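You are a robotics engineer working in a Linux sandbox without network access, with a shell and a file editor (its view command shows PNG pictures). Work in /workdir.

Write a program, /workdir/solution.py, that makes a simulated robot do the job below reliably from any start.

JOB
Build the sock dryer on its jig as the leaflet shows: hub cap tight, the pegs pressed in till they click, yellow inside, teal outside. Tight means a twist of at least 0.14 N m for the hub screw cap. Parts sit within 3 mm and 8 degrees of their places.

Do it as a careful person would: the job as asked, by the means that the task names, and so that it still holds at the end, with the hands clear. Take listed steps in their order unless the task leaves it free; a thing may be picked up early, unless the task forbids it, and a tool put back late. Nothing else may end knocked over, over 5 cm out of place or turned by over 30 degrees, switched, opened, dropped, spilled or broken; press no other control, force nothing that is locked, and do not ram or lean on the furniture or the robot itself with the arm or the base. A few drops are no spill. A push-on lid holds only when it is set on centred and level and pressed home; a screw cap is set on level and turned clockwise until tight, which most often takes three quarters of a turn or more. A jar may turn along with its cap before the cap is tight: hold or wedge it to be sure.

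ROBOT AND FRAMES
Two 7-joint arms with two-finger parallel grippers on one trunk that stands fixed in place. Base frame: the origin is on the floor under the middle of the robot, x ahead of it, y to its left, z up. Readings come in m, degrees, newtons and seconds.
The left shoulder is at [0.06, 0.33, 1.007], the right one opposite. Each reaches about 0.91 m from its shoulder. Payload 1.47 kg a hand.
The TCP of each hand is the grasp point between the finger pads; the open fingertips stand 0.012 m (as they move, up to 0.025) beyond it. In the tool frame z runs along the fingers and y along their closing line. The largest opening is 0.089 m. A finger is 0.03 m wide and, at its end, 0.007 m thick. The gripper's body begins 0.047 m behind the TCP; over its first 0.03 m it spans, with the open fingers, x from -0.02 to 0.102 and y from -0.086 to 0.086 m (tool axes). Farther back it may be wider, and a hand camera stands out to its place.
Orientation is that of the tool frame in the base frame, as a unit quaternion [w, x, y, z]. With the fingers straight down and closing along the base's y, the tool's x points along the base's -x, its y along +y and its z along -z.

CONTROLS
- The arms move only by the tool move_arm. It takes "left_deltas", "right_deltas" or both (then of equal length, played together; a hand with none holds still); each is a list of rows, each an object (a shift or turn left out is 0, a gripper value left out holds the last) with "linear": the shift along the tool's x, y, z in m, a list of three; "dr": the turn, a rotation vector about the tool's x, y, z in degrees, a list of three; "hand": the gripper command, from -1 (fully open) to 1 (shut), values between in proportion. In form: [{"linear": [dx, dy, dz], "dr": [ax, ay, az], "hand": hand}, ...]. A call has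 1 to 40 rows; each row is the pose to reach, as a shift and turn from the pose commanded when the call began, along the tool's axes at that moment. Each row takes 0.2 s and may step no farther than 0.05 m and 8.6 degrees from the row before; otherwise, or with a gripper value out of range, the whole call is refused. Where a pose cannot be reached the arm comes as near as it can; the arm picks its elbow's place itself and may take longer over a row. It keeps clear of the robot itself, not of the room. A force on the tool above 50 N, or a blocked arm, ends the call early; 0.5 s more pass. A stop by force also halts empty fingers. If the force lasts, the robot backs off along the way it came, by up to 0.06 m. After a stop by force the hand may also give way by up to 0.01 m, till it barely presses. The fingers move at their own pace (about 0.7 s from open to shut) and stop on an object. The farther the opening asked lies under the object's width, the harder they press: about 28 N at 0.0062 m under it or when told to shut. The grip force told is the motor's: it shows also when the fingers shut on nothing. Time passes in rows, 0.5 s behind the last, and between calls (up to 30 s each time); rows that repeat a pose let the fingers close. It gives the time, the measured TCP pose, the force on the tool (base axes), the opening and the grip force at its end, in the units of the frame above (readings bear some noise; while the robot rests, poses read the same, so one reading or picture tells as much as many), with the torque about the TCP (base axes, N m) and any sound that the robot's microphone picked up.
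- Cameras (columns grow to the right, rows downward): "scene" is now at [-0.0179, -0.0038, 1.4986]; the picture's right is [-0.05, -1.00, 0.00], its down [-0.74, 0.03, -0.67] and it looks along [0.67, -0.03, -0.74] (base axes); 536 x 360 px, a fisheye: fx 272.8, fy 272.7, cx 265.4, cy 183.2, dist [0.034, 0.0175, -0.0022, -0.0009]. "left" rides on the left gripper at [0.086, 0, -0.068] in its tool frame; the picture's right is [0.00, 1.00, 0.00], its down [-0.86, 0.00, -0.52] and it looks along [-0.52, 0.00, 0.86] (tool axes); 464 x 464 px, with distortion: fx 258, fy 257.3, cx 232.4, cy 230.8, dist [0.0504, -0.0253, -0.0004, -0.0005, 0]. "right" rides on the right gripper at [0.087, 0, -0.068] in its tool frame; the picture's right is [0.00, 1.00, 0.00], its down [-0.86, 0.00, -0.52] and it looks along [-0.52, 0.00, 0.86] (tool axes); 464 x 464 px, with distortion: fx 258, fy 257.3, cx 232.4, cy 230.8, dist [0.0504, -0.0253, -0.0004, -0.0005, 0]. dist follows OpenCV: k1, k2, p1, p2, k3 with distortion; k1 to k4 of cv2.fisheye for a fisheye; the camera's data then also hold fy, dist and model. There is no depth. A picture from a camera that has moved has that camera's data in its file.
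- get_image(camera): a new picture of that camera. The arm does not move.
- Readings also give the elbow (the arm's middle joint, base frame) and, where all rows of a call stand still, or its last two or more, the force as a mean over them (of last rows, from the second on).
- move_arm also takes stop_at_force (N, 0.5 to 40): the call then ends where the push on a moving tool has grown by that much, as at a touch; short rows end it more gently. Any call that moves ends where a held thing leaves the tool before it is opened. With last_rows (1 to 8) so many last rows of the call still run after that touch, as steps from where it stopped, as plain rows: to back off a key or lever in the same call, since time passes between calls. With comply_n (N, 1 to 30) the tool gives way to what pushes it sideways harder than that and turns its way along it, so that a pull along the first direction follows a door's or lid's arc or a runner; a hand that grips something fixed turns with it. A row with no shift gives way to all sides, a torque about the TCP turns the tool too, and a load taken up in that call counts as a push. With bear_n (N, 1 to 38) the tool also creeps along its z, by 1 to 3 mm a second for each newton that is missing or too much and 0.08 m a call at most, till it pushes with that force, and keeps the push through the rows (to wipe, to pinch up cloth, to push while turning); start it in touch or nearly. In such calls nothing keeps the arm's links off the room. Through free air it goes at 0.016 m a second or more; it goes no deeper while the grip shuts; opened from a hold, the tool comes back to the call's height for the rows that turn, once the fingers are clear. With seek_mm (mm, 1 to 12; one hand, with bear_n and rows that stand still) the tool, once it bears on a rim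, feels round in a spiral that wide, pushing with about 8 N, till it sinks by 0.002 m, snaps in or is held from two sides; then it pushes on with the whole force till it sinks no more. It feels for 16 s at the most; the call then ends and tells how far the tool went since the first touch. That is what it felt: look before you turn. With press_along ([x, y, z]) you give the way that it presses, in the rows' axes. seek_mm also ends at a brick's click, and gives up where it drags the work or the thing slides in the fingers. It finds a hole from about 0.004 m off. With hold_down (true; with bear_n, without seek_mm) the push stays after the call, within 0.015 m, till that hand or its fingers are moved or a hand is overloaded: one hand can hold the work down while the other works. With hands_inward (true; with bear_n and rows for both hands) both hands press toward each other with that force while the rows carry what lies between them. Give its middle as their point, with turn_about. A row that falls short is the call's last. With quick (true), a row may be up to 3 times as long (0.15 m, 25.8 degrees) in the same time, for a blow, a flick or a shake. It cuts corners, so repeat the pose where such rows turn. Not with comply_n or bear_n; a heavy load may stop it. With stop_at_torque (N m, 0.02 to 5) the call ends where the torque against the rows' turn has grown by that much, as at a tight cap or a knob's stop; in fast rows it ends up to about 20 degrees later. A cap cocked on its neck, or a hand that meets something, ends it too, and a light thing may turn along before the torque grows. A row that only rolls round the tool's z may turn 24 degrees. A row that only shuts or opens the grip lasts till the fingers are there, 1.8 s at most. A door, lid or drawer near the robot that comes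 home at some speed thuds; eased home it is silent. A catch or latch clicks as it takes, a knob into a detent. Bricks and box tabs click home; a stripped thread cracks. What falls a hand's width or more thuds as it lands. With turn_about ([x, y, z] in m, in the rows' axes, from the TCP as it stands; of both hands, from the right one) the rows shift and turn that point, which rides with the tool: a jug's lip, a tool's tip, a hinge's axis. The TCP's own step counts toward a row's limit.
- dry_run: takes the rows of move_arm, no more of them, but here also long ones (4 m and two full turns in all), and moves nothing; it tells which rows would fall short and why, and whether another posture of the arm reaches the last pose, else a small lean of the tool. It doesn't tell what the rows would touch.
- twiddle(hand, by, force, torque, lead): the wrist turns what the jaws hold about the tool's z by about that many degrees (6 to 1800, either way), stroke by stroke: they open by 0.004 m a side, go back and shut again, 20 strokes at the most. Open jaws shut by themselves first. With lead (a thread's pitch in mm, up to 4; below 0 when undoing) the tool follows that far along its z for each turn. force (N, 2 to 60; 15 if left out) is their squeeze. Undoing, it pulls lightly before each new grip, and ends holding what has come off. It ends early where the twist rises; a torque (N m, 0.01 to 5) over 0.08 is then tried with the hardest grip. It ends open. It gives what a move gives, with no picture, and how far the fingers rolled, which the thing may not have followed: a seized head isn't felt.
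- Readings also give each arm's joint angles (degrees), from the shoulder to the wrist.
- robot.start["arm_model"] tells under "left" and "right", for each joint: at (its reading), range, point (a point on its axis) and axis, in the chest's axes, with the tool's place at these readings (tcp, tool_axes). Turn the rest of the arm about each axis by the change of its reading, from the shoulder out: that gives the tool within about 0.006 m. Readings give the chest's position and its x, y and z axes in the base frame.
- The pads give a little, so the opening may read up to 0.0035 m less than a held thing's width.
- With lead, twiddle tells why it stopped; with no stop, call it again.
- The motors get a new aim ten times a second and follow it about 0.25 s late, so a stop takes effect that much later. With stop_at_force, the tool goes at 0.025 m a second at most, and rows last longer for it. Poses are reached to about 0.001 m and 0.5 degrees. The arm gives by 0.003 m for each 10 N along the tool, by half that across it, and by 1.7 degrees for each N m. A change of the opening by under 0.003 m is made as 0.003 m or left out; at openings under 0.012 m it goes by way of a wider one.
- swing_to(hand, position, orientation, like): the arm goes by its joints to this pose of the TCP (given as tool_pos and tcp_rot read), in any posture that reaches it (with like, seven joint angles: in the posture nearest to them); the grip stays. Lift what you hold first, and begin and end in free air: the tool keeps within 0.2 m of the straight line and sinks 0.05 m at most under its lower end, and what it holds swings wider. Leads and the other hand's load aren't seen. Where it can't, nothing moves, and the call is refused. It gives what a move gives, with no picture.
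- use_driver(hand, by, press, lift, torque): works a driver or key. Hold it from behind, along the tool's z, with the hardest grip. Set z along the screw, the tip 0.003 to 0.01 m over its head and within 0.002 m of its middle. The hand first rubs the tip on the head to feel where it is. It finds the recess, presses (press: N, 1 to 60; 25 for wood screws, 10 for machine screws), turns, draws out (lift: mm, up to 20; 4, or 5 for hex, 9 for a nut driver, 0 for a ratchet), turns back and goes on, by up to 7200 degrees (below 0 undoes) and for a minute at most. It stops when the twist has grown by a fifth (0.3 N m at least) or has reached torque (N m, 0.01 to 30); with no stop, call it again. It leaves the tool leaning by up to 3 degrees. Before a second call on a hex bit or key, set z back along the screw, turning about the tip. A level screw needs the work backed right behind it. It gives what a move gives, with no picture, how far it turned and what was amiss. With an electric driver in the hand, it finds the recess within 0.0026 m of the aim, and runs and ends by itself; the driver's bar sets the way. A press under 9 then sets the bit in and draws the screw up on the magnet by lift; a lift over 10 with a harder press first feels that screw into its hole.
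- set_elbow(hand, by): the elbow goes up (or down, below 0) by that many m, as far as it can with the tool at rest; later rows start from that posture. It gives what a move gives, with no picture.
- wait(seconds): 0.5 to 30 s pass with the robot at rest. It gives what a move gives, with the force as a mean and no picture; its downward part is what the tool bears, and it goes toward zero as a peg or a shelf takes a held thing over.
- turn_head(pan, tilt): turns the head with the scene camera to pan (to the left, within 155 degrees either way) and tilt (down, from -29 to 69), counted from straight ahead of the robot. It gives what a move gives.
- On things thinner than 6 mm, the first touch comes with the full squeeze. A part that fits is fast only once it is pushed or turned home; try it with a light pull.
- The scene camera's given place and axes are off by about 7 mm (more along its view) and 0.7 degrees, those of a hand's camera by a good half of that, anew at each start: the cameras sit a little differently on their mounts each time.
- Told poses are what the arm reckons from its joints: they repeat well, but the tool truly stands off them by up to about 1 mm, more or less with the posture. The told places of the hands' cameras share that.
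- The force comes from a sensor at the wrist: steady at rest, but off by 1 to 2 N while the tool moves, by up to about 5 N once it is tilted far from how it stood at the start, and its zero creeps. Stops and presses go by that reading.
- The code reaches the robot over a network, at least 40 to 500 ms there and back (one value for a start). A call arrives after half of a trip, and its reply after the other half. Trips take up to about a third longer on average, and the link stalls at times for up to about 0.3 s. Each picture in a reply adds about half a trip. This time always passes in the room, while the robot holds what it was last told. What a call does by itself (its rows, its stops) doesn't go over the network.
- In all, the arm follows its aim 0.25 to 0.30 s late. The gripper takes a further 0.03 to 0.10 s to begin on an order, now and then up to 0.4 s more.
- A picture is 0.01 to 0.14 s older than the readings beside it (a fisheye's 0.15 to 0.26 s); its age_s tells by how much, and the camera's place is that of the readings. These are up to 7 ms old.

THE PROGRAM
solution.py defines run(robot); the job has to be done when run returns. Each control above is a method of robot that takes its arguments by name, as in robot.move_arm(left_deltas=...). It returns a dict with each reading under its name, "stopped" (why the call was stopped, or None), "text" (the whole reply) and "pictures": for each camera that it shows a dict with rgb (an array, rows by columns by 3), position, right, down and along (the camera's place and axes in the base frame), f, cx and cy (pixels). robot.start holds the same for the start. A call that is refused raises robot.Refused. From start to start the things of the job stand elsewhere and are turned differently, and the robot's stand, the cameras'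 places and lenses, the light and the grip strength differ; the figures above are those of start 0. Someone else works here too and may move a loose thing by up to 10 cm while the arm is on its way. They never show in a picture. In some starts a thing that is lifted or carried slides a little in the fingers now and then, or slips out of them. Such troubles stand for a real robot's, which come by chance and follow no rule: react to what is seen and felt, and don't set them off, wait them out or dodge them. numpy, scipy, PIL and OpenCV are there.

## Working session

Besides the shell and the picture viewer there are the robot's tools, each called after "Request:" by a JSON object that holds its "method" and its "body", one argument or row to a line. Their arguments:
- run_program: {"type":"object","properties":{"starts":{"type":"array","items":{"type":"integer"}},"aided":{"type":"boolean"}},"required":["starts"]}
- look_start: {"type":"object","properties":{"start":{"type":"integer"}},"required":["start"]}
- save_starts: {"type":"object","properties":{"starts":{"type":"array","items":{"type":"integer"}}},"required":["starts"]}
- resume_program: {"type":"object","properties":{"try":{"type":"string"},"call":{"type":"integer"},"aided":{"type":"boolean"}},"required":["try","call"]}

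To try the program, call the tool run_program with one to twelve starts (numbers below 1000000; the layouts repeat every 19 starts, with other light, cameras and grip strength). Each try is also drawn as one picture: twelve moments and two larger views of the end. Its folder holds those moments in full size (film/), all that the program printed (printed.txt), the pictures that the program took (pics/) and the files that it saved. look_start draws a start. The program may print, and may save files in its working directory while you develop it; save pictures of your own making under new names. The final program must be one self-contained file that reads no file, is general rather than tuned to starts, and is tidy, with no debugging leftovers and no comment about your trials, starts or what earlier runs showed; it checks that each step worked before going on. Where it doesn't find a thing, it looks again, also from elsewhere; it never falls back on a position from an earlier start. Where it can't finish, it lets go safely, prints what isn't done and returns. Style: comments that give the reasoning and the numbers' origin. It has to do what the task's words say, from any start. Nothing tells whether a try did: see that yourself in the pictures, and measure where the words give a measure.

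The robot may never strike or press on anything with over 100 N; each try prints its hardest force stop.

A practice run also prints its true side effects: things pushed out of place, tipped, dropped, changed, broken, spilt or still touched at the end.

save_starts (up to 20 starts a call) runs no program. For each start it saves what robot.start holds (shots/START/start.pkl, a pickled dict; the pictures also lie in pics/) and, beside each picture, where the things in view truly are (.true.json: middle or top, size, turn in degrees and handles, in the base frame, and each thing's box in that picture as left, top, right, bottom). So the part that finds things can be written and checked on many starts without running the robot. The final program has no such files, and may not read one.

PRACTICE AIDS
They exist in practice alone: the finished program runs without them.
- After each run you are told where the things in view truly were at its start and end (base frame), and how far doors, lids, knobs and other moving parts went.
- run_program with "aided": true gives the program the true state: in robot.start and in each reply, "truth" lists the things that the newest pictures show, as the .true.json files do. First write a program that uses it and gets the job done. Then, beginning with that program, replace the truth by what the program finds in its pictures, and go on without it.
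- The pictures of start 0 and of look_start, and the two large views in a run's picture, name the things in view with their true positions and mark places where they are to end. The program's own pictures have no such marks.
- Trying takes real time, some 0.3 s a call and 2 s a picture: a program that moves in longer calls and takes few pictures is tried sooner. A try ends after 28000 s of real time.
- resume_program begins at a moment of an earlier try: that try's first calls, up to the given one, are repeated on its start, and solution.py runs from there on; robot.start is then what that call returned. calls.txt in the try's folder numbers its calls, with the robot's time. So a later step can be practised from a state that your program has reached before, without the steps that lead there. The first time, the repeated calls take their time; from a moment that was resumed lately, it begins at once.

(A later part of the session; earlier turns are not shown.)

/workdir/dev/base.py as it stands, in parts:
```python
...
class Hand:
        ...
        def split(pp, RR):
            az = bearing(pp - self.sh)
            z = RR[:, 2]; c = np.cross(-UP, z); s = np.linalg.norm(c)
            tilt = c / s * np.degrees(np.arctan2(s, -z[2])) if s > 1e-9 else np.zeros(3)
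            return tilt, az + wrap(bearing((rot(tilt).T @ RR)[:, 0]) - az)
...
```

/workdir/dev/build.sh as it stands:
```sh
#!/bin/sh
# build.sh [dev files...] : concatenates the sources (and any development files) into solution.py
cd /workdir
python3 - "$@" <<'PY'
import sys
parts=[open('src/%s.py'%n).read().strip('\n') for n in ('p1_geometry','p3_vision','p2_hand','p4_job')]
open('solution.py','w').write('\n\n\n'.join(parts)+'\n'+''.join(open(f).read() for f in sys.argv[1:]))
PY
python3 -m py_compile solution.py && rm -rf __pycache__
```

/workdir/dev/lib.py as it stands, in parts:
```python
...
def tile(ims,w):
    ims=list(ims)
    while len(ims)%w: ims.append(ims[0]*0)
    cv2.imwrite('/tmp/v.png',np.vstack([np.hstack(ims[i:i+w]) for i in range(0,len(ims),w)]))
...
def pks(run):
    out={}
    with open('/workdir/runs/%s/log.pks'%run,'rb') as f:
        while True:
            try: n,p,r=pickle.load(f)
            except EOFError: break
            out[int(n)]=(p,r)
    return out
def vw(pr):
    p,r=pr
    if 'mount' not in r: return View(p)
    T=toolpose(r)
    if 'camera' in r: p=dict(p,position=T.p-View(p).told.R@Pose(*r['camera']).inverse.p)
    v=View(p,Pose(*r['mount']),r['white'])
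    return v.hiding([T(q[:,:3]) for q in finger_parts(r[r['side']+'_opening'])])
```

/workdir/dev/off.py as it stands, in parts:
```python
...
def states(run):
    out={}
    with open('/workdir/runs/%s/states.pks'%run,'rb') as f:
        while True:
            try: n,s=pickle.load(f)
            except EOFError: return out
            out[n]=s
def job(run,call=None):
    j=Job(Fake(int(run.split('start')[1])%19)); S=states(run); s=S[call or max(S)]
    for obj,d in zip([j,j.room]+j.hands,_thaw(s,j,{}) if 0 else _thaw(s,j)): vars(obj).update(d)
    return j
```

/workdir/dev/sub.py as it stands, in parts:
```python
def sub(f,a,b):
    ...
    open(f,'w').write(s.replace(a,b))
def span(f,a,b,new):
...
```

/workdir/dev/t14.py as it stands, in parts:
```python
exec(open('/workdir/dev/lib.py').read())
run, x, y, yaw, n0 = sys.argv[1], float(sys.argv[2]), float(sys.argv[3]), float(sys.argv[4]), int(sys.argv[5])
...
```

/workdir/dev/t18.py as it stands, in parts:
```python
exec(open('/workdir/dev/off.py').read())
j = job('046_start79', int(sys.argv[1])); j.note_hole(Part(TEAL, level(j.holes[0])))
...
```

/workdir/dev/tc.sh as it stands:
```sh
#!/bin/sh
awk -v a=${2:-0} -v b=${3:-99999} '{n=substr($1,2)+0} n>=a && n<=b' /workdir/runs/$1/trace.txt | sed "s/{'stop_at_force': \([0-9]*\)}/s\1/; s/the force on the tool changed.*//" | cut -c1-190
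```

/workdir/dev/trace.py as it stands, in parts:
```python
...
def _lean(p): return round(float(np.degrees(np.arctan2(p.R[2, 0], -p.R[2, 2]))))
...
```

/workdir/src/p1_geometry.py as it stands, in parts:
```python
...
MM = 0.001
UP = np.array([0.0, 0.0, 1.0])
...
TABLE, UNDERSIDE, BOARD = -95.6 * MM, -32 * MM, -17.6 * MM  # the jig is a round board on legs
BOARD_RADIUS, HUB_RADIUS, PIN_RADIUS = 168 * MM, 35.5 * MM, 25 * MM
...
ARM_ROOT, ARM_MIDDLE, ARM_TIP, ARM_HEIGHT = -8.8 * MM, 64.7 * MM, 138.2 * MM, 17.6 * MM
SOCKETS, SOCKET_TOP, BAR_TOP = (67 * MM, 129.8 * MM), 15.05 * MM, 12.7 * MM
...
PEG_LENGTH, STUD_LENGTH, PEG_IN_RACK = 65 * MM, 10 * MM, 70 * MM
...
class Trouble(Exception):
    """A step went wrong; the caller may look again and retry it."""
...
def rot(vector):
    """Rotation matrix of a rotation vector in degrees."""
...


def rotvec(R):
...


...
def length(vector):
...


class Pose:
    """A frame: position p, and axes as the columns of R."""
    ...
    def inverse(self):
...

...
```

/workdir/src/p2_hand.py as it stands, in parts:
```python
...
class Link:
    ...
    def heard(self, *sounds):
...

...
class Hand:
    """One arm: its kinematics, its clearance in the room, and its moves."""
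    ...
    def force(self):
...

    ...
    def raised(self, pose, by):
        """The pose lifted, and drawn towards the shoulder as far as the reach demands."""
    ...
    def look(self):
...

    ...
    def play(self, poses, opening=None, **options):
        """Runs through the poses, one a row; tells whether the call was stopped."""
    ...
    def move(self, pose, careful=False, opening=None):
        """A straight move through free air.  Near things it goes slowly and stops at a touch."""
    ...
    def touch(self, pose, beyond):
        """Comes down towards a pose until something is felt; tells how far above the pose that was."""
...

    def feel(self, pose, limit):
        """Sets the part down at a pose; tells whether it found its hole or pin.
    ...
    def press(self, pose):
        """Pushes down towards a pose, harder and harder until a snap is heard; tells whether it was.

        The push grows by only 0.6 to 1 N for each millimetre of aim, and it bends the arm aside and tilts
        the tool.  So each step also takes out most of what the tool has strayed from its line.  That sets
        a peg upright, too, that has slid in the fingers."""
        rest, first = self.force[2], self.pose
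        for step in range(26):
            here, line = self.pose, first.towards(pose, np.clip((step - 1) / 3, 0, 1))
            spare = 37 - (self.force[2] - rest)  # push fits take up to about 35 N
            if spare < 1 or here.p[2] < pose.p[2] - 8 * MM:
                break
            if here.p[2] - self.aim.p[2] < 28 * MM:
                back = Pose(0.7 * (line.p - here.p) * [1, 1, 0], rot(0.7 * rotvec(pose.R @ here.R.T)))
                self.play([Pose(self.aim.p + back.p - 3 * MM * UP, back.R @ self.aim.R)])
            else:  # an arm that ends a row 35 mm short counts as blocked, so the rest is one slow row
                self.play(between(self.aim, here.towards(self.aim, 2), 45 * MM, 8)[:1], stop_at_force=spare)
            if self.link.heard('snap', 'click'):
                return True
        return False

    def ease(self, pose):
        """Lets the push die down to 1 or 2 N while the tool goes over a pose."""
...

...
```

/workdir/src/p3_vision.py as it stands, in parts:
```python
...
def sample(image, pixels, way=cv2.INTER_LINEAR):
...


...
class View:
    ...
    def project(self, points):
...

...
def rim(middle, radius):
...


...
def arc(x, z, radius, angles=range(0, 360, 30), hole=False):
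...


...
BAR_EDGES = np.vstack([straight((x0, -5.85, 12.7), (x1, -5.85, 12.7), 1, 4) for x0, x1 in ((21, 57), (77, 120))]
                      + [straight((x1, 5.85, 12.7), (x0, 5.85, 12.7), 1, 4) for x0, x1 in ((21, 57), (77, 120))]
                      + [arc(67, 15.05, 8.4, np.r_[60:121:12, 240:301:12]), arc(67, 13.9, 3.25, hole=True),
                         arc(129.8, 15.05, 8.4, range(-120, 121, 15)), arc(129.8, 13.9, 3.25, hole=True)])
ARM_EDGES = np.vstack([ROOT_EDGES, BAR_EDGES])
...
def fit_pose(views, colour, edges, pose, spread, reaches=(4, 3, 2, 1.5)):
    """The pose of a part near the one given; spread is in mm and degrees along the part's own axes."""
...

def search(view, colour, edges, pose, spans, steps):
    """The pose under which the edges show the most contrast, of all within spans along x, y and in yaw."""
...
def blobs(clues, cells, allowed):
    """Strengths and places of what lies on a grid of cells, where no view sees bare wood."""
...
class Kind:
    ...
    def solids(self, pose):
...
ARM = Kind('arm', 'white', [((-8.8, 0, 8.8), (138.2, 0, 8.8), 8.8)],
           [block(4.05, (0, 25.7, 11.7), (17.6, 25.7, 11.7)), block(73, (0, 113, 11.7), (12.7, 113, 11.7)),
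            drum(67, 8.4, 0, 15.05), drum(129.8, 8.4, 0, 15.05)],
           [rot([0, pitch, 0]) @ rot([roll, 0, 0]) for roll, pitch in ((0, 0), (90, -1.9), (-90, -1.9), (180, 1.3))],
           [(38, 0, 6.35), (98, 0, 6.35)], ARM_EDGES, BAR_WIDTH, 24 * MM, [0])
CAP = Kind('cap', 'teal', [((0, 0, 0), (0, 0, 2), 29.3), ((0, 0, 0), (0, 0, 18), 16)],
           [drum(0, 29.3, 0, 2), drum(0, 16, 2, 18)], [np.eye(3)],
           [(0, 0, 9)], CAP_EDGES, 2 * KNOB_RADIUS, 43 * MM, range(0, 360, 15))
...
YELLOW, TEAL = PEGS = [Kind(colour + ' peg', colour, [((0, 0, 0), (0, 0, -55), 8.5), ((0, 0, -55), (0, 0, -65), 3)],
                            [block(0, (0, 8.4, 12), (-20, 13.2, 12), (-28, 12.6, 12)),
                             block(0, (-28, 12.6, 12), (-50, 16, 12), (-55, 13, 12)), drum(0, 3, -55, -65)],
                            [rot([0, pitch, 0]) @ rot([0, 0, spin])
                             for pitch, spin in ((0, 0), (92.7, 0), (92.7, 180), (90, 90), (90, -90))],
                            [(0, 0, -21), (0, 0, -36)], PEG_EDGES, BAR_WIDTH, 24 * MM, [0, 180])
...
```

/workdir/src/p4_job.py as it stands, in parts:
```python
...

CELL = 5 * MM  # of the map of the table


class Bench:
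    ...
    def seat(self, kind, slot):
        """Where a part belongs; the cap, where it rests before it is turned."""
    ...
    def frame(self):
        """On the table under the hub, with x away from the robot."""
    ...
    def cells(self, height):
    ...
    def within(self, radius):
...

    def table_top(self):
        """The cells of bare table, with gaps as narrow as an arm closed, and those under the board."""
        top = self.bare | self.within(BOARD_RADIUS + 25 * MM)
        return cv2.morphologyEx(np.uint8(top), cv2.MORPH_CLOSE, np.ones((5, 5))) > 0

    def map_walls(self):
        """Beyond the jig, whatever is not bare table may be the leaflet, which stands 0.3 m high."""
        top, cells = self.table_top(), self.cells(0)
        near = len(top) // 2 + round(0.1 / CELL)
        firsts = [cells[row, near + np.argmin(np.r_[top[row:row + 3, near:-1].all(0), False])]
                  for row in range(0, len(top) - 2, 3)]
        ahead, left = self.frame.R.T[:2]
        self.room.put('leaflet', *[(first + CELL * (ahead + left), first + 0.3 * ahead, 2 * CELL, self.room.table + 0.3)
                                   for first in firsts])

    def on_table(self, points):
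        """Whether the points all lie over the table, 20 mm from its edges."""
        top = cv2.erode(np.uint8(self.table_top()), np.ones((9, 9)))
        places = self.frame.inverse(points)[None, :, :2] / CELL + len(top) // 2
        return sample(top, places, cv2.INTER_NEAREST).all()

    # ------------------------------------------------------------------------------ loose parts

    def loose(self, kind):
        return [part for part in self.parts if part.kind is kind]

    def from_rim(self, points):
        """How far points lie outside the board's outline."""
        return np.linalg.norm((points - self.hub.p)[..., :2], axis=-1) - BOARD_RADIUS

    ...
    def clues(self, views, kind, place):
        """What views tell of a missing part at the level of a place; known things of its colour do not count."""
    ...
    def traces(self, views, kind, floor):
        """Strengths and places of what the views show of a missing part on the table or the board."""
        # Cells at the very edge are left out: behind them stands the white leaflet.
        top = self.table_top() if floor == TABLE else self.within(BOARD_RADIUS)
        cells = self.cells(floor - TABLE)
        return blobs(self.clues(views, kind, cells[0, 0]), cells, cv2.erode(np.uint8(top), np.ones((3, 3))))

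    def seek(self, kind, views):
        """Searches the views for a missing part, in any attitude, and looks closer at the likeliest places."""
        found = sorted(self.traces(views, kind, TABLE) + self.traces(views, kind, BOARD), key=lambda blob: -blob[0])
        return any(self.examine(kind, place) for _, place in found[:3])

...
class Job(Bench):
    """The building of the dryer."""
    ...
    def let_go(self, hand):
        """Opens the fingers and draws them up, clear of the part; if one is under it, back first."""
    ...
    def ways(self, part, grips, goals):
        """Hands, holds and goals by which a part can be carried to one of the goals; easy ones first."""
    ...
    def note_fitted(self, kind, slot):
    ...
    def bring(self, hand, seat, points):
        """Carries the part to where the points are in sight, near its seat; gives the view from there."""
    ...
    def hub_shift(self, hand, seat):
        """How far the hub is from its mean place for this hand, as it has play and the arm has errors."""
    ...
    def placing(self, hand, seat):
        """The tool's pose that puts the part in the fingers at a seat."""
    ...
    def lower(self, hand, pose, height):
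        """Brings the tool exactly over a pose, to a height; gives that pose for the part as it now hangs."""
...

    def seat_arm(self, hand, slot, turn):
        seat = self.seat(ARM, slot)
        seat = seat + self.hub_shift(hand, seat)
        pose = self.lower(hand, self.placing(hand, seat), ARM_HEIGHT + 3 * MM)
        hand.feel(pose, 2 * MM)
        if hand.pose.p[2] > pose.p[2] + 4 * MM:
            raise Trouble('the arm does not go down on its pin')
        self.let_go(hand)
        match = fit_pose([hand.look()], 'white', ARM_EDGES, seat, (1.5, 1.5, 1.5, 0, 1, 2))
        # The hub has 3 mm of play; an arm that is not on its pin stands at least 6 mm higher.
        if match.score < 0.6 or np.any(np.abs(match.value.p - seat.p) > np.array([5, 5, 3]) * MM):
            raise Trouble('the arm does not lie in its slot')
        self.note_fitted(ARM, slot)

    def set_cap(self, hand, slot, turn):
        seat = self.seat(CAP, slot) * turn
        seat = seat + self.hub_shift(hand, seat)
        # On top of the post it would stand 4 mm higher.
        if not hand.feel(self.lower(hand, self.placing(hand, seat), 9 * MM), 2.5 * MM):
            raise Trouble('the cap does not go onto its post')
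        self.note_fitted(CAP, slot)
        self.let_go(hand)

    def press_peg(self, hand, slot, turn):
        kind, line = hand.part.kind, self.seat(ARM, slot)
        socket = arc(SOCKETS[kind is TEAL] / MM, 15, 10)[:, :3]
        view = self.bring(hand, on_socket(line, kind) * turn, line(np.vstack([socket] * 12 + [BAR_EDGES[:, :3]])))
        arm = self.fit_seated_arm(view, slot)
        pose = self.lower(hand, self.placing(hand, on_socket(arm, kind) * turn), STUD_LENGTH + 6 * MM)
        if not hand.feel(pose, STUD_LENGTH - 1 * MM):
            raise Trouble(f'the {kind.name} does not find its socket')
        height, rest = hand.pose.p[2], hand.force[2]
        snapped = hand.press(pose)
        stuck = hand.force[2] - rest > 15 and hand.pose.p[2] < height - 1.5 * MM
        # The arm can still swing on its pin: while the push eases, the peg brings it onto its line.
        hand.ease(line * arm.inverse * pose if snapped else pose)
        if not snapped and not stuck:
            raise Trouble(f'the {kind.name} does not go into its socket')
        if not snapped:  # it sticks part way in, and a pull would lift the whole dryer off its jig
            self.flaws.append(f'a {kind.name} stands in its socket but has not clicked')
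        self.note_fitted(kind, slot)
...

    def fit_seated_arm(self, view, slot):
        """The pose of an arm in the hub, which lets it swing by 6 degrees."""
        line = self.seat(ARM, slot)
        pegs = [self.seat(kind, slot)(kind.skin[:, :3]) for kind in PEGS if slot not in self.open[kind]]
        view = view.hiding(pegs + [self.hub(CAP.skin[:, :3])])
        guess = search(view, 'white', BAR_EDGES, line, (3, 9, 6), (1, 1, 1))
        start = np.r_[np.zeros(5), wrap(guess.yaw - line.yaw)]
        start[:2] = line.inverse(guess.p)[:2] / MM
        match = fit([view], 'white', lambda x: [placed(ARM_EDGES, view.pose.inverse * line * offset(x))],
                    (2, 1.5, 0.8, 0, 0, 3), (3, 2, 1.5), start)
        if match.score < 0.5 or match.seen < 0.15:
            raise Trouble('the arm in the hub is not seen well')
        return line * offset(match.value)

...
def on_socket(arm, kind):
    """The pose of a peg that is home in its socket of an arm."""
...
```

```bash
cd /workdir; cat dev/resume.py; grep 'STATE' runs/049_start86/trace.txt | cut -c1-60 | sed -n '7,22p' | tr '\n' ' '; grep 'plan ->' runs/049_start86/trace.txt | grep peg | sed -E "s/.*'(y|t).*'lean', ([0-9]+).*/\1\2/" | tr '\n' ' '
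```

```text
# resume.py RUN CALL [extra dev files]: builds solution.py with the state saved at that call of that run
import sys,pickle,base64,zlib,subprocess
run,call=sys.argv[1],int(sys.argv[2]); state=None
with open('/workdir/runs/%s/states.pks'%run,'rb') as f:
    while True:
        try: n,s=pickle.load(f)
        except EOFError: break
        if n==call: state=s
open('/tmp/res.py','w').write('''
import base64, zlib
def _resumed(s): _restore(s, pickle.loads(zlib.decompress(base64.b64decode(%r)))); _N[0] = _LAST[0] = %d
Job.prepare = _resumed
'''%(base64.b64encode(zlib.compress(pickle.dumps(state))),call))
assert state
subprocess.run(['dev/build.sh','dev/trace.py','/tmp/res.py']+sys.argv[3:],cwd='/workdir')
#233 fit_one STATE 232 arm t=325 #258 fit_one STATE 257 cap t=361 #278 fit_one STATE 277 cap t=394 #299 tighten STATE 299  t=425 #383 fit_one STATE 383 yellow peg t=622 #426 fit_one STATE 426 yellow peg t=678 #464 fit_one STATE 464 yellow peg t=728 #500 fit_one STATE 500 yellow peg t=778 #534 fit_one STATE 534 yellow peg t=823 #568 fit_one STATE 568 yellow peg t=867 #602 fit_one STATE 602 teal peg t=910 #644 fit_one STATE 644 teal peg t=963 #688 fit_one STATE 688 teal peg t=1021 #731 fit_one STATE 731 teal peg t=1079 #767 fit_one STATE 767 teal peg t=1129 #802 fit_one STATE 802 teal peg t=1176 y48 y48 y36 y12 y9 y0 y60 y57 y57 y3 y3 y3 
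```

```bash
cd /workdir && cat > dev/e20.py <<'E'

_pp = Job.press_peg
def press_peg(self, hand, slot, turn):
    kind, line = hand.part.kind, self.seat(ARM, slot)
    socket = arc(SOCKETS[kind is TEAL] / MM, 15, 10)[:, :3]
    view = self.bring(hand, on_socket(line, kind) * turn, line(np.vstack([socket] * 12 + [BAR_EDGES[:, :3]])))
    arm = self.fit_seated_arm(view, slot)
    off = [7.5, 6, 4.5][slot % 3]
    pose = self.placing(hand, on_socket(arm, kind) * turn) + -off * MM * arm.R[:, 0]
    pose = self.lower(hand, pose, STUD_LENGTH + 6 * MM)
    h = hand.touch(pose, 4 * MM); first, rest = hand.pose, hand.force[2]; out = []
    for step in range(7):
        here = hand.pose
        back = Pose(0.7 * (first.p - here.p) * [1, 1, 0], rot(0.7 * rotvec(pose.R @ here.R.T)))
        hand.play([Pose(hand.aim.p + back.p - 3 * MM * UP, back.R @ hand.aim.R)])
        out.append('%.1f/%.0f' % ((hand.pose.p - first.p)[2] * 1000, hand.force[2] - rest))
        if hand.force[2] - rest > 13: break
    print('RIM', kind.name[0], _lean(pose), 'off', off, 'h %.1f' % (h * 1000), *out, 'moved %.1f' % (length((hand.pose.p - first.p)[:2]) * 1000), hand.link.heard('snap'))
    hand.ease(first); hand.move(hand.raised(hand.pose, 20 * MM), careful=True)
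    _pp(self, hand, slot, turn)
Job.press_peg = press_peg
E
python3 dev/resume.py 049_start86 383 dev/e20.py
```

```text
(no output)
```

Request:
{"method": "resume_program", "body": {
  "try": "049_start86",
  "call": 383
}}

```text
start 86: the program ran to its end; ended at 1519 s after 664 calls; force stops 0; side effects: none; picture: runs/051_start86/film.png
truly, at the start (base frame, m): sock dryer arm middle [0.509, 0.247, 0.739], turned 93.0 degrees; sock dryer arm middle [0.597, 0.317, 0.739], turned 81.0 degrees; sock dryer arm middle [0.662, 0.347, 0.739], turned 79.0 degrees; sock dryer arm middle [0.72, 0.311, 0.739], turned 88.0 degrees; sock dryer arm middle [0.765, 0.347, 0.739], turned 86.0 degrees; sock dryer arm middle [0.859, 0.297, 0.739], turned 89.0 degrees; yellow sock peg middle [0.604, -0.228, 0.767], turned 0.0 degrees; teal sock peg middle [0.712, -0.228, 0.767], turned 0.0 degrees; yellow sock peg middle [0.604, -0.27, 0.767], turned 0.0 degrees; teal sock peg middle [0.712, -0.27, 0.767], turned 0.0 degrees; yellow sock peg middle [0.604, -0.312, 0.767], turned 0.0 degrees; teal sock peg middle [0.712, -0.312, 0.767], turned 0.0 degrees; yellow sock peg middle [0.658, -0.228, 0.767], turned 0.0 degrees; teal sock peg middle [0.766, -0.228, 0.767], turned 0.0 degrees; yellow sock peg middle [0.658, -0.27, 0.767], turned 0.0 degrees; teal sock peg middle [0.766, -0.27, 0.767], turned 0.0 degrees
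truly, at the end (base frame, m): sock dryer arm middle [0.71, -0.058, 0.817], turned -91.0 degrees; sock dryer arm middle [0.788, 0.077, 0.817], turned 30.0 degrees; sock dryer arm middle [0.788, -0.014, 0.817], turned -31.0 degrees; sock dryer arm middle [0.71, 0.121, 0.817], turned 91.0 degrees; sock dryer arm middle [0.633, -0.013, 0.817], turned -150.0 degrees; sock dryer arm middle [0.633, 0.076, 0.817], turned 151.0 degrees; yellow sock peg middle [0.79, 0.078, 0.846], turned 30.0 degrees; teal sock peg middle [0.845, 0.109, 0.846], turned 29.0 degrees; yellow sock peg middle [0.79, -0.015, 0.846], turned -31.0 degrees; teal sock peg middle [0.844, -0.048, 0.846], turned -32.0 degrees; yellow sock peg middle [0.71, 0.123, 0.846], turned 91.0 degrees; teal sock peg middle [0.709, 0.186, 0.846], turned 91.0 degrees; yellow sock peg middle [0.631, -0.014, 0.846], turned 31.0 degrees; teal sock peg middle [0.577, -0.046, 0.846], turned 30.0 degrees; yellow sock peg middle [0.631, 0.077, 0.846], turned -29.0 degrees; teal sock peg middle [0.576, 0.107, 0.846], turned -29.0 degrees
RIM y 48 off 4.5 h 9.0 0.1/3 0.2/6 0.2/9 0.2/11 0.2/14 moved 0.6 False
RIM y 48 off 7.5 h 8.7 -0.1/3 -0.1/5 -0.1/9 -0.2/11 -0.2/14 moved 1.0 False
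RIM y 36 off 6 h 9.7 0.0/2 0.0/4 0.0/7 0.0/9 0.0/11 0.0/14 moved 0.5 False
RIM y 9 off 4.5 h 9.5 0.0/3 -0.2/6 -0.2/10 -0.2/13 -0.2/16 moved 0.7 False
RIM y 9 off 7.5 h 8.7 0.0/3 -0.1/6 -0.1/10 -0.1/12 -0.1/16 moved 0.7 False
RIM y 0 off 6 h 9.5 0.0/4 0.0/8 0.0/11 0.0/14 moved 0.5 False
RIM t 60 off 4.5 h 9.7 0.2/2 0.1/5 0.3/8 0.2/11 0.2/13 -0.1/15 moved 1.1 False
RIM t 57 off 7.5 h 9.7 -0.1/2 -0.1/5 -0.1/8 -0.2/10 0.1/13 0.1/15 moved 1.1 False
RIM t 57 off 6 h 10.4 -0.1/2 -0.1/4 0.1/6 0.0/8 -0.1/10 -0.1/13 -0.1/14 moved 0.9 False
RIM t 3 off 4.5 h 8.9 0.0/3 -0.2/7 -0.2/11 -0.3/14 moved 0.4 False
RIM t 3 off 7.5 h 9.1 0.0/3 -0.1/6 -0.1/10 -0.1/13 moved 1.3 False
RIM t 3 off 6 h 9.3 0.0/4 -0.1/9 -0.1/12 -0.1/16 moved 0.6 False
The sock dryer is built.
```

```bash
cd /workdir; cat > /tmp/st.py <<'E'
import re,glob,collections
S=collections.defaultdict(list)
for f in sorted(glob.glob('/workdir/runs/0[2345]*/trace.txt')):
    run=f.split('/')[-2]
    if run[:3] not in('028','037','046','049','050'): continue
    cur=None
    for l in open(f):
        if 'STATE' in l or 'TROUBLE' in l:
            if cur is not None:
                if len(cur)==1: S[kind].append(cur[0])
                else: print(run,kind,cur,hold,'TROUBLE' in l and l[-40:-1])
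            cur=None
            if 'STATE' in l: kind=l.split()[4]
        if ' hold ' in l: hold=l.split('hold')[1].strip()
        if 'hub_shift ->' in l: cur=[]
        elif cur is not None and 'touch ->' in l: cur.append(float(l.split('->')[1]))
import numpy as np
for k,v in S.items(): print(k,len(v),np.percentile(v,[0,5,50,95,100]))
E
python3 /tmp/st.py | cut -c1-200
```

```text
028_start61 arm [5.6, 8.3, -1.2] [ 2.1 -0.1 -2.1] [-0.  -0.7 -0. ] False
028_start63 cap [3.3, 4.7, -1.4] [ 0.3  0.1 -0.6] [ 0. -0. -0.] False
037_start70 arm [5.4, 6.4, 8.6, 3.8] [-0.2  0.   1.3] [ 0.   2.9 -0. ] False
046_start77 arm [3.7, 6.0, 3.9] [-0.1  0.1  0.4] [ 0.   0.5 -0.1] False
049_start101 arm [5.8, 7.0, -2.0] [-0.  -0.   0.1] [-0.   0.2 -0.1] False
050_start63 cap [4.0, 6.1, -0.9] [0. 0. 0.] [0. 0. 0.] False
050_start79 arm [4.6, 4.4, 7.7, 9.1, 8.9, 7.1] [-0.3  0.   1.7] [ 0.   3.3 -0. ] BLE the arm does not go down on its pin
arm 247 [-2.1 -1.  -0.2  0.4  1.8]
cap 39 [-3.1  -2.54 -1.5   0.93  1.7 ]
```

```bash
cd /workdir && cat dev/lib.py dev/off.py | cut -c1-220; dev/tc.sh 050_start79 396 450 | grep picture | tr '\n' ' '
```

```text
import pickle, time, sys
for _f in ('p1_geometry','p2_hand','p3_vision'): exec(open('/workdir/src/%s.py'%_f).read())
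np.set_printoptions(precision=2, suppress=True, linewidth=200)
def load(run): return {n:(p,r) for n,p,r in pickle.load(open('/workdir/runs/%s/log.pkl'%run,'rb'))}
def toolpose(r,side=None):
    side=side or r['side']
    return Pose(r[side+'_tool_pos'], Rotation.from_quat(np.roll(r[side+'_tcp_rot'],-1)).as_matrix())
def calib(A, side):
    v=View(A[side+'hub0'][0]); h=spot_jig(v,np.array([.71,.03,.82]),0.06,0.82+BOARD+np.arange(-0.06,0.061,0.005))
    m=fit_hub(v,h); vs=[View(A[side+'hub%d'%i][0]) for i in (0,1,2,5,6)]
    cams=[toolpose(A[side+'hub%d'%i][1]).inverse*v.told for i,v in zip((0,1,2,5,6),vs)]
    cam=Pose(np.mean([c.p for c in cams],0),Rotation.from_matrix([c.R for c in cams]).mean().as_matrix())
    vs=[View(A[side+'hub%d'%i][0]) for i in (0,1,2,5,6)]
    c=calibrate(vs,[fit_hub(v,m.value.p).value for v in vs],cam)
    rgb,seen=v.colours(rim(c.value[1].p+BOARD*UP,0.1)[None]); white=255*np.median(rgb[seen],0)/BOARD_COLOUR
    return c.value[0],c.value[1],white,c.score
def view_of(pr,mount,white):
    p,r=pr; T=toolpose(r)
    return View(p,mount,white).hiding([T(q[:,:3]) for q in finger_parts(r[r['side']+'_opening'])])
def draw(v,sets,sc=2,mask=True):
    im=np.uint8(np.clip(v.rgb[...,::-1]*220,0,255)); 
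    if mask: im[v.clear==0,0]=160
    im=cv2.resize(im,None,fx=sc,fy=sc,interpolation=cv2.INTER_CUBIC)
    for pts in sets:
        for u in v.project(pts): cv2.circle(im,tuple(np.int32(np.round(((u+0.5)*sc-0.5)*16))),10,(0,0,255),-1,cv2.LINE_AA,4)
    return im[::-1,::-1]
def tile(ims,w):
    ims=list(ims)
    while len(ims)%w: ims.append(ims[0]*0)
    cv2.imwrite('/tmp/v.png',np.vstack([np.hstack(ims[i:i+w]) for i in range(0,len(ims),w)]))
class FakeRobot:
    class Refused(Exception): pass
    def __init__(s,n): s.start=pickle.load(open('/workdir/shots/%d/start.pkl'%n,'rb'))
def pks(run):
    out={}
    with open('/workdir/runs/%s/log.pks'%run,'rb') as f:
        while True:
            try: n,p,r=pickle.load(f)
            except EOFError: break
            out[int(n)]=(p,r)
    return out
def vw(pr):
    p,r=pr
    if 'mount' not in r: return View(p)
    T=toolpose(r)
    if 'camera' in r: p=dict(p,position=T.p-View(p).told.R@Pose(*r['camera']).inverse.p)
    v=View(p,Pose(*r['mount']),r['white'])
    return v.hiding([T(q[:,:3]) for q in finger_parts(r[r['side']+'_opening'])])
# offline job from a saved state: job(run, call); moves teleport and are checked for clearance
import pickle, time, sys, os
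os.chdir('/tmp')
for _f in ('p1_geometry','p3_vision','p2_hand','p4_job'): exec(open('/workdir/src/%s.py'%_f).read())
np.set_printoptions(precision=1, suppress=True, linewidth=200)
_src=open('/workdir/dev/trace.py').read(); exec(_src[_src.index('def _thaw'):_src.index('def _save')])
def P(p): return '%s/%.0f' % (p.p[:2] * 1000, p.yaw)
class Fake:
    class Refused(Exception): pass
    def __init__(s,n): s.start=pickle.load(open('/workdir/shots/%d/start.pkl'%n,'rb'))
    def get_image(s,camera): return s.start
def states(run):
    out={}
    with open('/workdir/runs/%s/states.pks'%run,'rb') as f:
        while True:
            try: n,s=pickle.load(f)
            except EOFError: return out
            out[n]=s
def job(run,call=None):
    j=Job(Fake(int(run.split('start')[1])%19)); S=states(run); s=S[call or max(S)]
    for obj,d in zip([j,j.room]+j.hands,_thaw(s,j,{}) if 0 else _thaw(s,j)): vars(obj).update(d)
    return j
#402   picture right #406   picture right #410   picture right #418   picture left #422   picture left #426   picture left #434   picture right #438   picture right #446   picture left #450   picture left 
```

```bash
cd /workdir && cat > dev/t19.py <<'E'
exec(open('/workdir/dev/off.py').read())
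_l=open('/workdir/dev/lib.py').read(); exec(_l[_l.index('def load'):])
run='050_start79'; j=job(run,478); L=pks(run)
ns=[402,406,410,418,422,426,434,438,446,450]
views=[vw(L[n]) for n in ns]
for fl in (TABLE,BOARD): print(fl,[('%.1f'%s,np.int32(p*1000)) for s,p in j.traces(views,ARM,fl)])
cl=j.clues(views,ARM,j.hub.p)
for q in ([600,10,816],[580,7,816],[560,3,816]):
    q=np.array(q)*MM; print([[int(sample(c.votes,c.view.project(q[None,None]+h*MM*UP),0)[0,0]) for c in cl] for h in (-2,6)])
ims=[]
for n,c in zip(ns,cl):
    im=np.uint8(np.clip(c.view.rgb[...,::-1]*200,0,255)); im[c.votes>0,2]=255; im[c.votes>0,0]=0; im[c.view.clear==0,0]=160
    ims.append(cv2.resize(im,(300,300)))
tile(ims,5)
E
python3 dev/t19.py
```

```text
-0.09559999999999999 [('4.4', array([947, -15, 729], dtype=int32)), ('3.3', array([994,  61, 729], dtype=int32)), ('2.7', array([956, 240, 729], dtype=int32)), ('2.0', array([970, 150, 729], dtype=int32)), ('1.4', array([1003,  317,  729], dtype=int32)), ('1.1', array([1047,  209,  729], dtype=int32)), ('1.0', array([1136,    2,  729], dtype=int32)), ('0.7', array([1033,  -41,  729], dtype=int32)), ('0.4', array([ 485, -334,  729], dtype=int32)), ('0.3', array([1066,  119,  729], dtype=int32)), ('0.2', array([ 712, -270,  729], dtype=int32)), ('0.2', array([481, 355, 729], dtype=int32)), ('0.2', array([903, 313, 729], dtype=int32))]
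-0.0176 [('2.3', array([590,   9, 807], dtype=int32))]
[[1, 0, 0, 1, 0, 0, 1, 1, 0, 1], [1, 0, 0, 1, 0, 0, 1, 1, 0, 1]]
[[1, 0, 0, 1, 0, 0, 1, 1, 0, 1], [1, 0, 0, 1, 0, 0, 1, 1, 0, 1]]
[[1, 0, 0, 1, 0, 0, 1, 0, 0, 1], [1, 0, 0, 0, 0, 0, 1, 0, 0, 1]]
```

View /tmp/v.png

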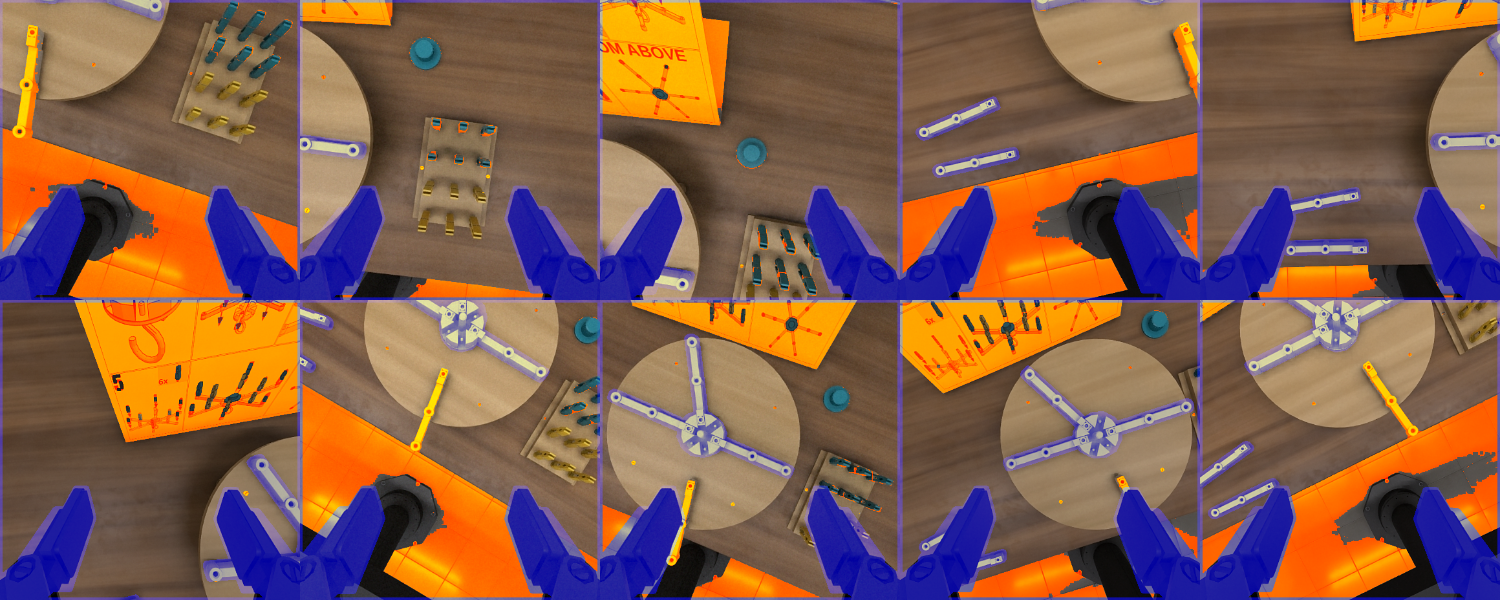

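```bash
cd /workdir && cat > dev/t20.py <<'E'
exec(open('/workdir/dev/off.py').read())
ims=[]
for run,n in (('050_start79',None),('050_start79',84),('050_start63',None),('049_start86',None)):
    S=states(run); j=job(run,n and min(S,key=lambda k:abs(k-n)))
    im=np.zeros(j.bare.shape+(3,),np.uint8); im[j.table_top()]=(0,90,0); im[j.bare]=(200,200,200)
    im=cv2.resize(im,None,fx=3,fy=3,interpolation=0)
    def px(p): return tuple(np.int32((j.frame.inverse(np.r_[p[:2],0])[:2]/CELL+100.5)*3).tolist())
    for s in j.room.solids['leaflet']: cv2.line(im,px(s[:2]),px(s[2:4]),(0,0,255))
    if run=='050_start79':
        for q in ((947,-15),(994,61),(956,240),(970,150)): cv2.circle(im,px(np.array(q)*MM),5,(255,0,0),2)
    ims.append(im[100:-100,200:])
cv2.imwrite('/tmp/v.png',np.hstack(ims))
E
python3 dev/t20.py
```

```text
(no output)
```

View /tmp/v.png

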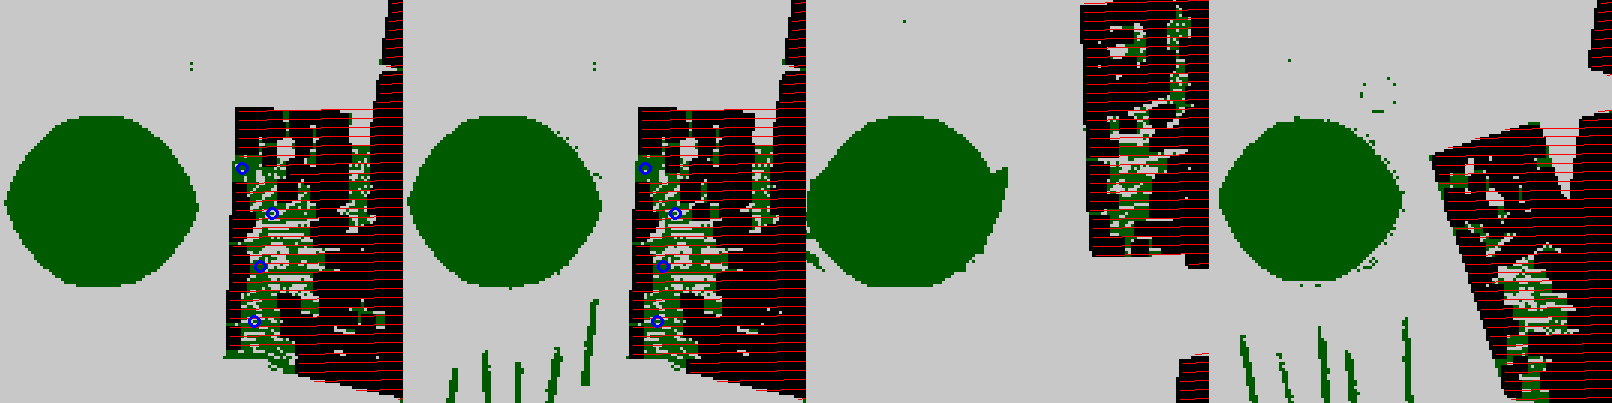

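```bash
cd /workdir && cat dev/sub.py && python3 - <<'E'
import re,glob
rows=[]
for f in sorted(glob.glob('/workdir/runs/0[345]*/trace.txt')):
    run=f.split('/')[-2]
    if run[:3] not in('037','046','049','050','040','043'): continue
    cur=None
    for l in open(f):
        m=re.search(r'move_ . +(\d+).*?\[ *([-\d.]+) +([-\d.]+) +([-\d.]+) *\] F \[ *([-\d.]+) +([-\d.]+) +([-\d.]+)',l)
        if m: last=(float(m.group(4)),float(m.group(7)))
        if 'touch ->' in l: h=float(l.split('->')[1]); z0,f0=last; cur=[]
        elif m and cur is not None: cur.append((last[0]-z0,last[1]-f0))
        elif 'press -> (True' in l:
            hi=[c for c in cur if c[1]>=12]
            if hi: rows.append((hi[0][0],hi[0][1],run,h))
rows.sort(reverse=True); print(len(rows)); print([('%.1f/%.0f'%r[:2],)+r[2:] for r in rows[:8]])
E
```

```text
def sub(f,a,b):
    f={'g':'/workdir/src/p1_geometry.py','h':'/workdir/src/p2_hand.py','v':'/workdir/src/p3_vision.py','j':'/workdir/src/p4_job.py','t':'/workdir/dev/trace.py'}.get(f,f)
    s=open(f).read(); assert s.count(a)==1,(f,a,s.count(a))
    open(f,'w').write(s.replace(a,b))
def span(f,a,b,new):
    "replaces from a up to (not including) b"
    f={'g':'/workdir/src/p1_geometry.py','h':'/workdir/src/p2_hand.py','v':'/workdir/src/p3_vision.py','j':'/workdir/src/p4_job.py','t':'/workdir/dev/trace.py'}.get(f,f)
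    s=open(f).read(); assert s.count(a)==1,(f,a,s.count(a)); i=s.index(a); k=s.index(b,i+1) if b else len(s)
    open(f,'w').write(s[:i]+new+s[k:])
365
[('-1.8/14', '049_start101', 5.4), ('-1.9/13', '050_start80', 9.0), ('-1.9/12', '037_start73', 7.9), ('-2.0/13', '046_start76', 6.2), ('-2.0/12', '049_start88', 6.1), ('-2.0/12', '049_start91', 7.7), ('-2.1/12', '037_start72', 6.7), ('-2.1/12', '050_start101', 6.6)]
```

```bash
cd /workdir && cp -r src dev/bak8 && python3 - <<'E'
exec(open('dev/sub.py').read())
sub('h','''        """Pushes down towards a pose, harder and harder until a snap is heard; tells whether it was.

        The push grows''','''        """Pushes down towards a pose, harder and harder until a snap is heard; tells whether it was.

        Under 12 N a stud sinks 2 mm into the mouth of its socket; if it does not, it stands on the rim.
        The push grows''')
sub('h','''            spare = 37 - (self.force[2] - rest)  # push fits take up to about 35 N
''','''            most = 37 if here.p[2] < first.p[2] - 1 * MM else 13  # push fits take up to about 35 N
            spare = most - (self.force[2] - rest)
''')
span('j','    def seat_arm(self','    def fit_seated_arm','''    def seat_arm(self, hand, slot, turn):
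        for _ in range(3):  # it may slide in the fingers after it was looked at
            seat = self.seat(ARM, slot)
            seat = seat + self.hub_shift(hand, seat)
            pose = self.lower(hand, self.placing(hand, seat), ARM_HEIGHT + 3 * MM)
            hand.feel(pose, 2 * MM)
            if hand.pose.p[2] < pose.p[2] + 4 * MM:
                break
        else:
            raise Trouble('the arm does not go down on its pin')
        self.let_go(hand)
        match = fit_pose([hand.look()], 'white', ARM_EDGES, seat, (1.5, 1.5, 1.5, 0, 1, 2))
        # The hub has 3 mm of play; an arm that is not on its pin stands at least 6 mm higher.
        if match.score < 0.6 or np.any(np.abs(match.value.p - seat.p) > np.array([5, 5, 3]) * MM):
            raise Trouble('the arm does not lie in its slot')
        self.note_fitted(ARM, slot)

    def set_cap(self, hand, slot, turn):
        for _ in range(3):
            seat = self.seat(CAP, slot) * turn
            seat = seat + self.hub_shift(hand, seat)
            # On top of the post it would stand 4 mm higher.
            if hand.feel(self.lower(hand, self.placing(hand, seat), 9 * MM), 2.5 * MM):
                break
        else:
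            raise Trouble('the cap does not go onto its post')
        self.note_fitted(CAP, slot)
        self.let_go(hand)

    def press_peg(self, hand, slot, turn):
        """Presses a peg home.  The fingers hide it, and it may have slid along them; so if it misses the
        socket, whose mouth takes a stud that is 3 mm off, it is tried farther along the arm both ways."""
        kind, line = hand.part.kind, self.seat(ARM, slot)
        socket = arc(SOCKETS[kind is TEAL] / MM, 15, 10)[:, :3]
        for along in (0, 4, -4, 0):
            view = self.bring(hand, on_socket(line, kind) * turn, line(np.vstack([socket] * 12 + [BAR_EDGES[:, :3]])))
            arm = self.fit_seated_arm(view, slot)
            shift = along * MM * arm.R[:, 0]
            start = self.lower(hand, self.placing(hand, on_socket(arm, kind) * turn + shift), STUD_LENGTH + 6 * MM)
            height, pose = hand.touch(start, 0), start + -shift
            if height < 2 * MM:  # it has met no socket, which would stop it 5 to 9 mm above its seat
                continue
            rest = hand.force[2]
            snapped = hand.press(pose)
            stuck = hand.force[2] - rest > 20 and hand.pose.p[2] < pose.p[2] + height - 1.5 * MM
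            # The arm can still swing on its pin: while the push eases, the peg brings it onto its line.
            hand.ease(line * arm.inverse * pose if snapped else pose)
            if snapped or stuck:
                break
        else:
            raise Trouble(f'the {kind.name} does not go into its socket')
        if not snapped:  # it sticks part way in, and a pull would lift the whole dryer off its jig
            self.flaws.append(f'a {kind.name} stands in its socket but has not clicked')
        self.note_fitted(kind, slot)
        self.let_go(hand)

''')
span('j','    def table_top(self)','    def map_walls','''    def table_top(self):
        """The cells of bare table, with gaps as narrow as an arm closed, and those under the board.

        Beyond the jig it ends at the first thing that is not bare, as the leaflet's print may look like wood."""
        top = self.bare | self.within(BOARD_RADIUS + 25 * MM)
        top = cv2.morphologyEx(np.uint8(top), cv2.MORPH_CLOSE, np.ones((5, 5)))
        top[:, BEYOND:] = np.minimum.accumulate(top[:, BEYOND:], axis=1)
        return cv2.morphologyEx(top, cv2.MORPH_OPEN, np.ones((13, 1))) > 0

''')
sub('j','''        near = len(top) // 2 + round(0.1 / CELL)
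        firsts = [cells[row, near + np.argmin(np.r_[top[row:row + 3, near:-1].all(0), False])]
''','''        firsts = [cells[row, BEYOND + np.argmin(np.r_[top[row:row + 3, BEYOND:-1].all(0), False])]
''')
sub('j','''CELL = 5 * MM  # of the map of the table
''','''CELL = 5 * MM  # of the map of the table, which reaches 0.5 m from the hub
BEYOND = round(0.6 / CELL)  # the map's column 0.1 m behind the hub
''')
E
python3 dev/t20.py; python3 dev/t19.py 2>&1 | head -2 | sed 's/, dtype=int32//g; s/array//g'; python3 dev/t20.py
```

```text
-0.09559999999999999 [('1.7', ([988, 306, 729])), ('0.9', ([899, 293, 729])), ('0.6', ([927, -11, 729])), ('0.4', ([909, 173, 729])), ('0.4', ([ 485, -334,  729])), ('0.2', ([ 712, -270,  729])), ('0.2', ([481, 355, 729]))]
-0.0176 [('2.3', ([590,   9, 807]))]
```

View /tmp/v.png

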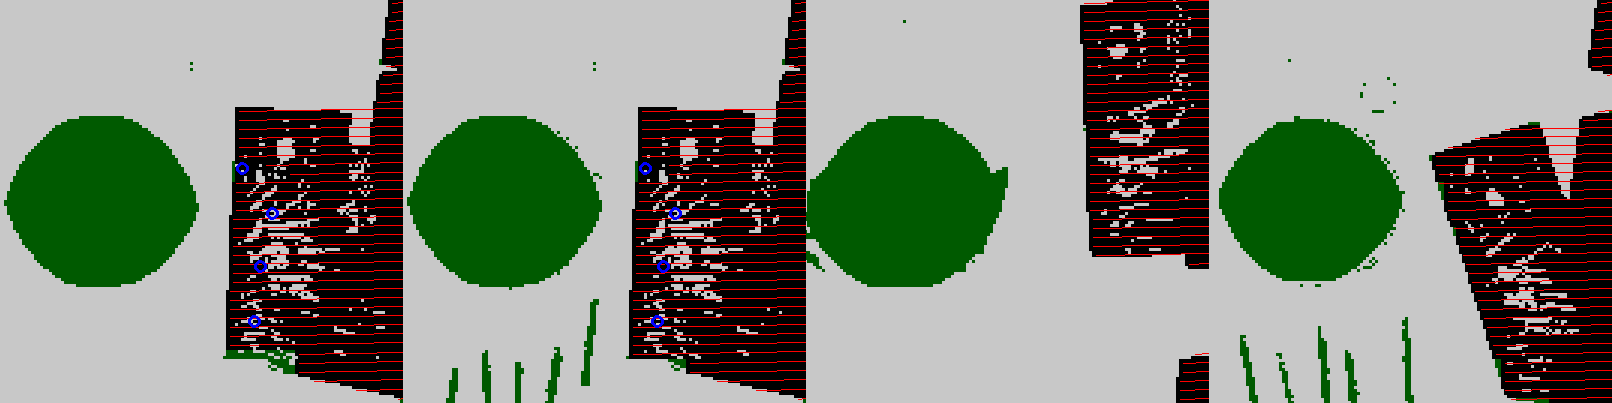

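```bash
cd /workdir && python3 - <<'E'
exec(open('dev/sub.py').read())
span('j','    def on_table(self','    # ------------------------------------------------------------------------------ loose parts','''    def inland(self):
        """The cells of the table that lie 20 mm from its edges and from the leaflet."""
        return cv2.erode(np.uint8(self.table_top()), np.ones((9, 9)))

    def on_table(self, points):
        top = self.inland()
        places = self.frame.inverse(points)[None, :, :2] / CELL + len(top) // 2
        return sample(top, places, cv2.INTER_NEAREST).all()

''')
span('j','        # Cells at the very edge are left out','    def seek(','''        cells = self.cells(floor - TABLE)
        top = self.inland() if floor == TABLE else self.within(BOARD_RADIUS - CELL)
        return blobs(self.clues(views, kind, cells[0, 0]), cells, top)

''')
E
python3 dev/t19.py 2>&1 | head -2 | sed 's/, dtype=int32//g; s/array//g'; cat dev/e14.py | head -30
```

```text
-0.09559999999999999 [('0.9', ([988, 316, 729])), ('0.2', ([ 712, -270,  729]))]
-0.0176 [('2.3', ([590,   9, 807]))]

_TILTS = [0, -4, 0, 5, 0, -5, 4, -4, 0, 6, -2.5, -6]
_lower = Job.lower
def lower(self, hand, true, height, limit):
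    tilt = _TILTS.pop(0)
    pose = true * Pose([0, 0, .02]) * Pose(R=rot([0, tilt, 0])) * Pose([0, 0, -.02]) + -1.3 * MM * UP * 0
    pose = pose + -1.3 * MM * UP
    r = _lower(self, hand, pose, height, limit)
    stud = (true * hand.held).inverse((hand.pose * hand.held)([0, 0, -PEG_LENGTH])) * 1000 + [0, 0, 65]
    print(hand.part.kind.name, hand.side, 'lean', _lean(true), 'tilt', tilt, r, 'stud', stud)
    _POSE[:] = [pose]
    return r
_POSE = []
_press = Hand.press
def press(h, pose):
    r = _press(h, _POSE[0]); print('   ', r, h.force); return r
Job.lower, Hand.press = lower, press
```

```bash
cd /workdir && cat > dev/e21.py <<'E'

_TILTS = [4, -8, 8, -4, 8, -8, -8, 8, 4, 11, -11, -6]
_pp = Job.press_peg
def press_peg(self, hand, slot, turn):
    tilt = _TILTS.pop(0) if _TILTS else 0
    pads = Pose([0, 0, 20 * MM]); true = hand.held
    hand.held = pads * Pose(R=rot([0, tilt, 0])) * pads.inverse * hand.held * Pose(abs(tilt) / 2 * MM * UP)
    print(hand.part.kind.name[0], 'tilt', tilt, 'stud', (hand.held.inverse * true)([0, 0, -PEG_LENGTH])[::2] * 1000 + [0, 65], end=' ')
    try: _pp(self, hand, slot, turn)
    finally: print()
Job.press_peg = press_peg
_press = Hand.press
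def press(h, pose):
    z = h.pose.p[2]; r = _press(h, pose); print('| h %.1f %s sunk %.1f F %.0f' % ((z - pose.p[2]) * 1000, r, (z - h.pose.p[2]) * 1000, h.force[2]), end=' '); return r
Hand.press = press
E
python3 dev/resume.py 049_start86 383 dev/e21.py
```

```text
(no output)
```

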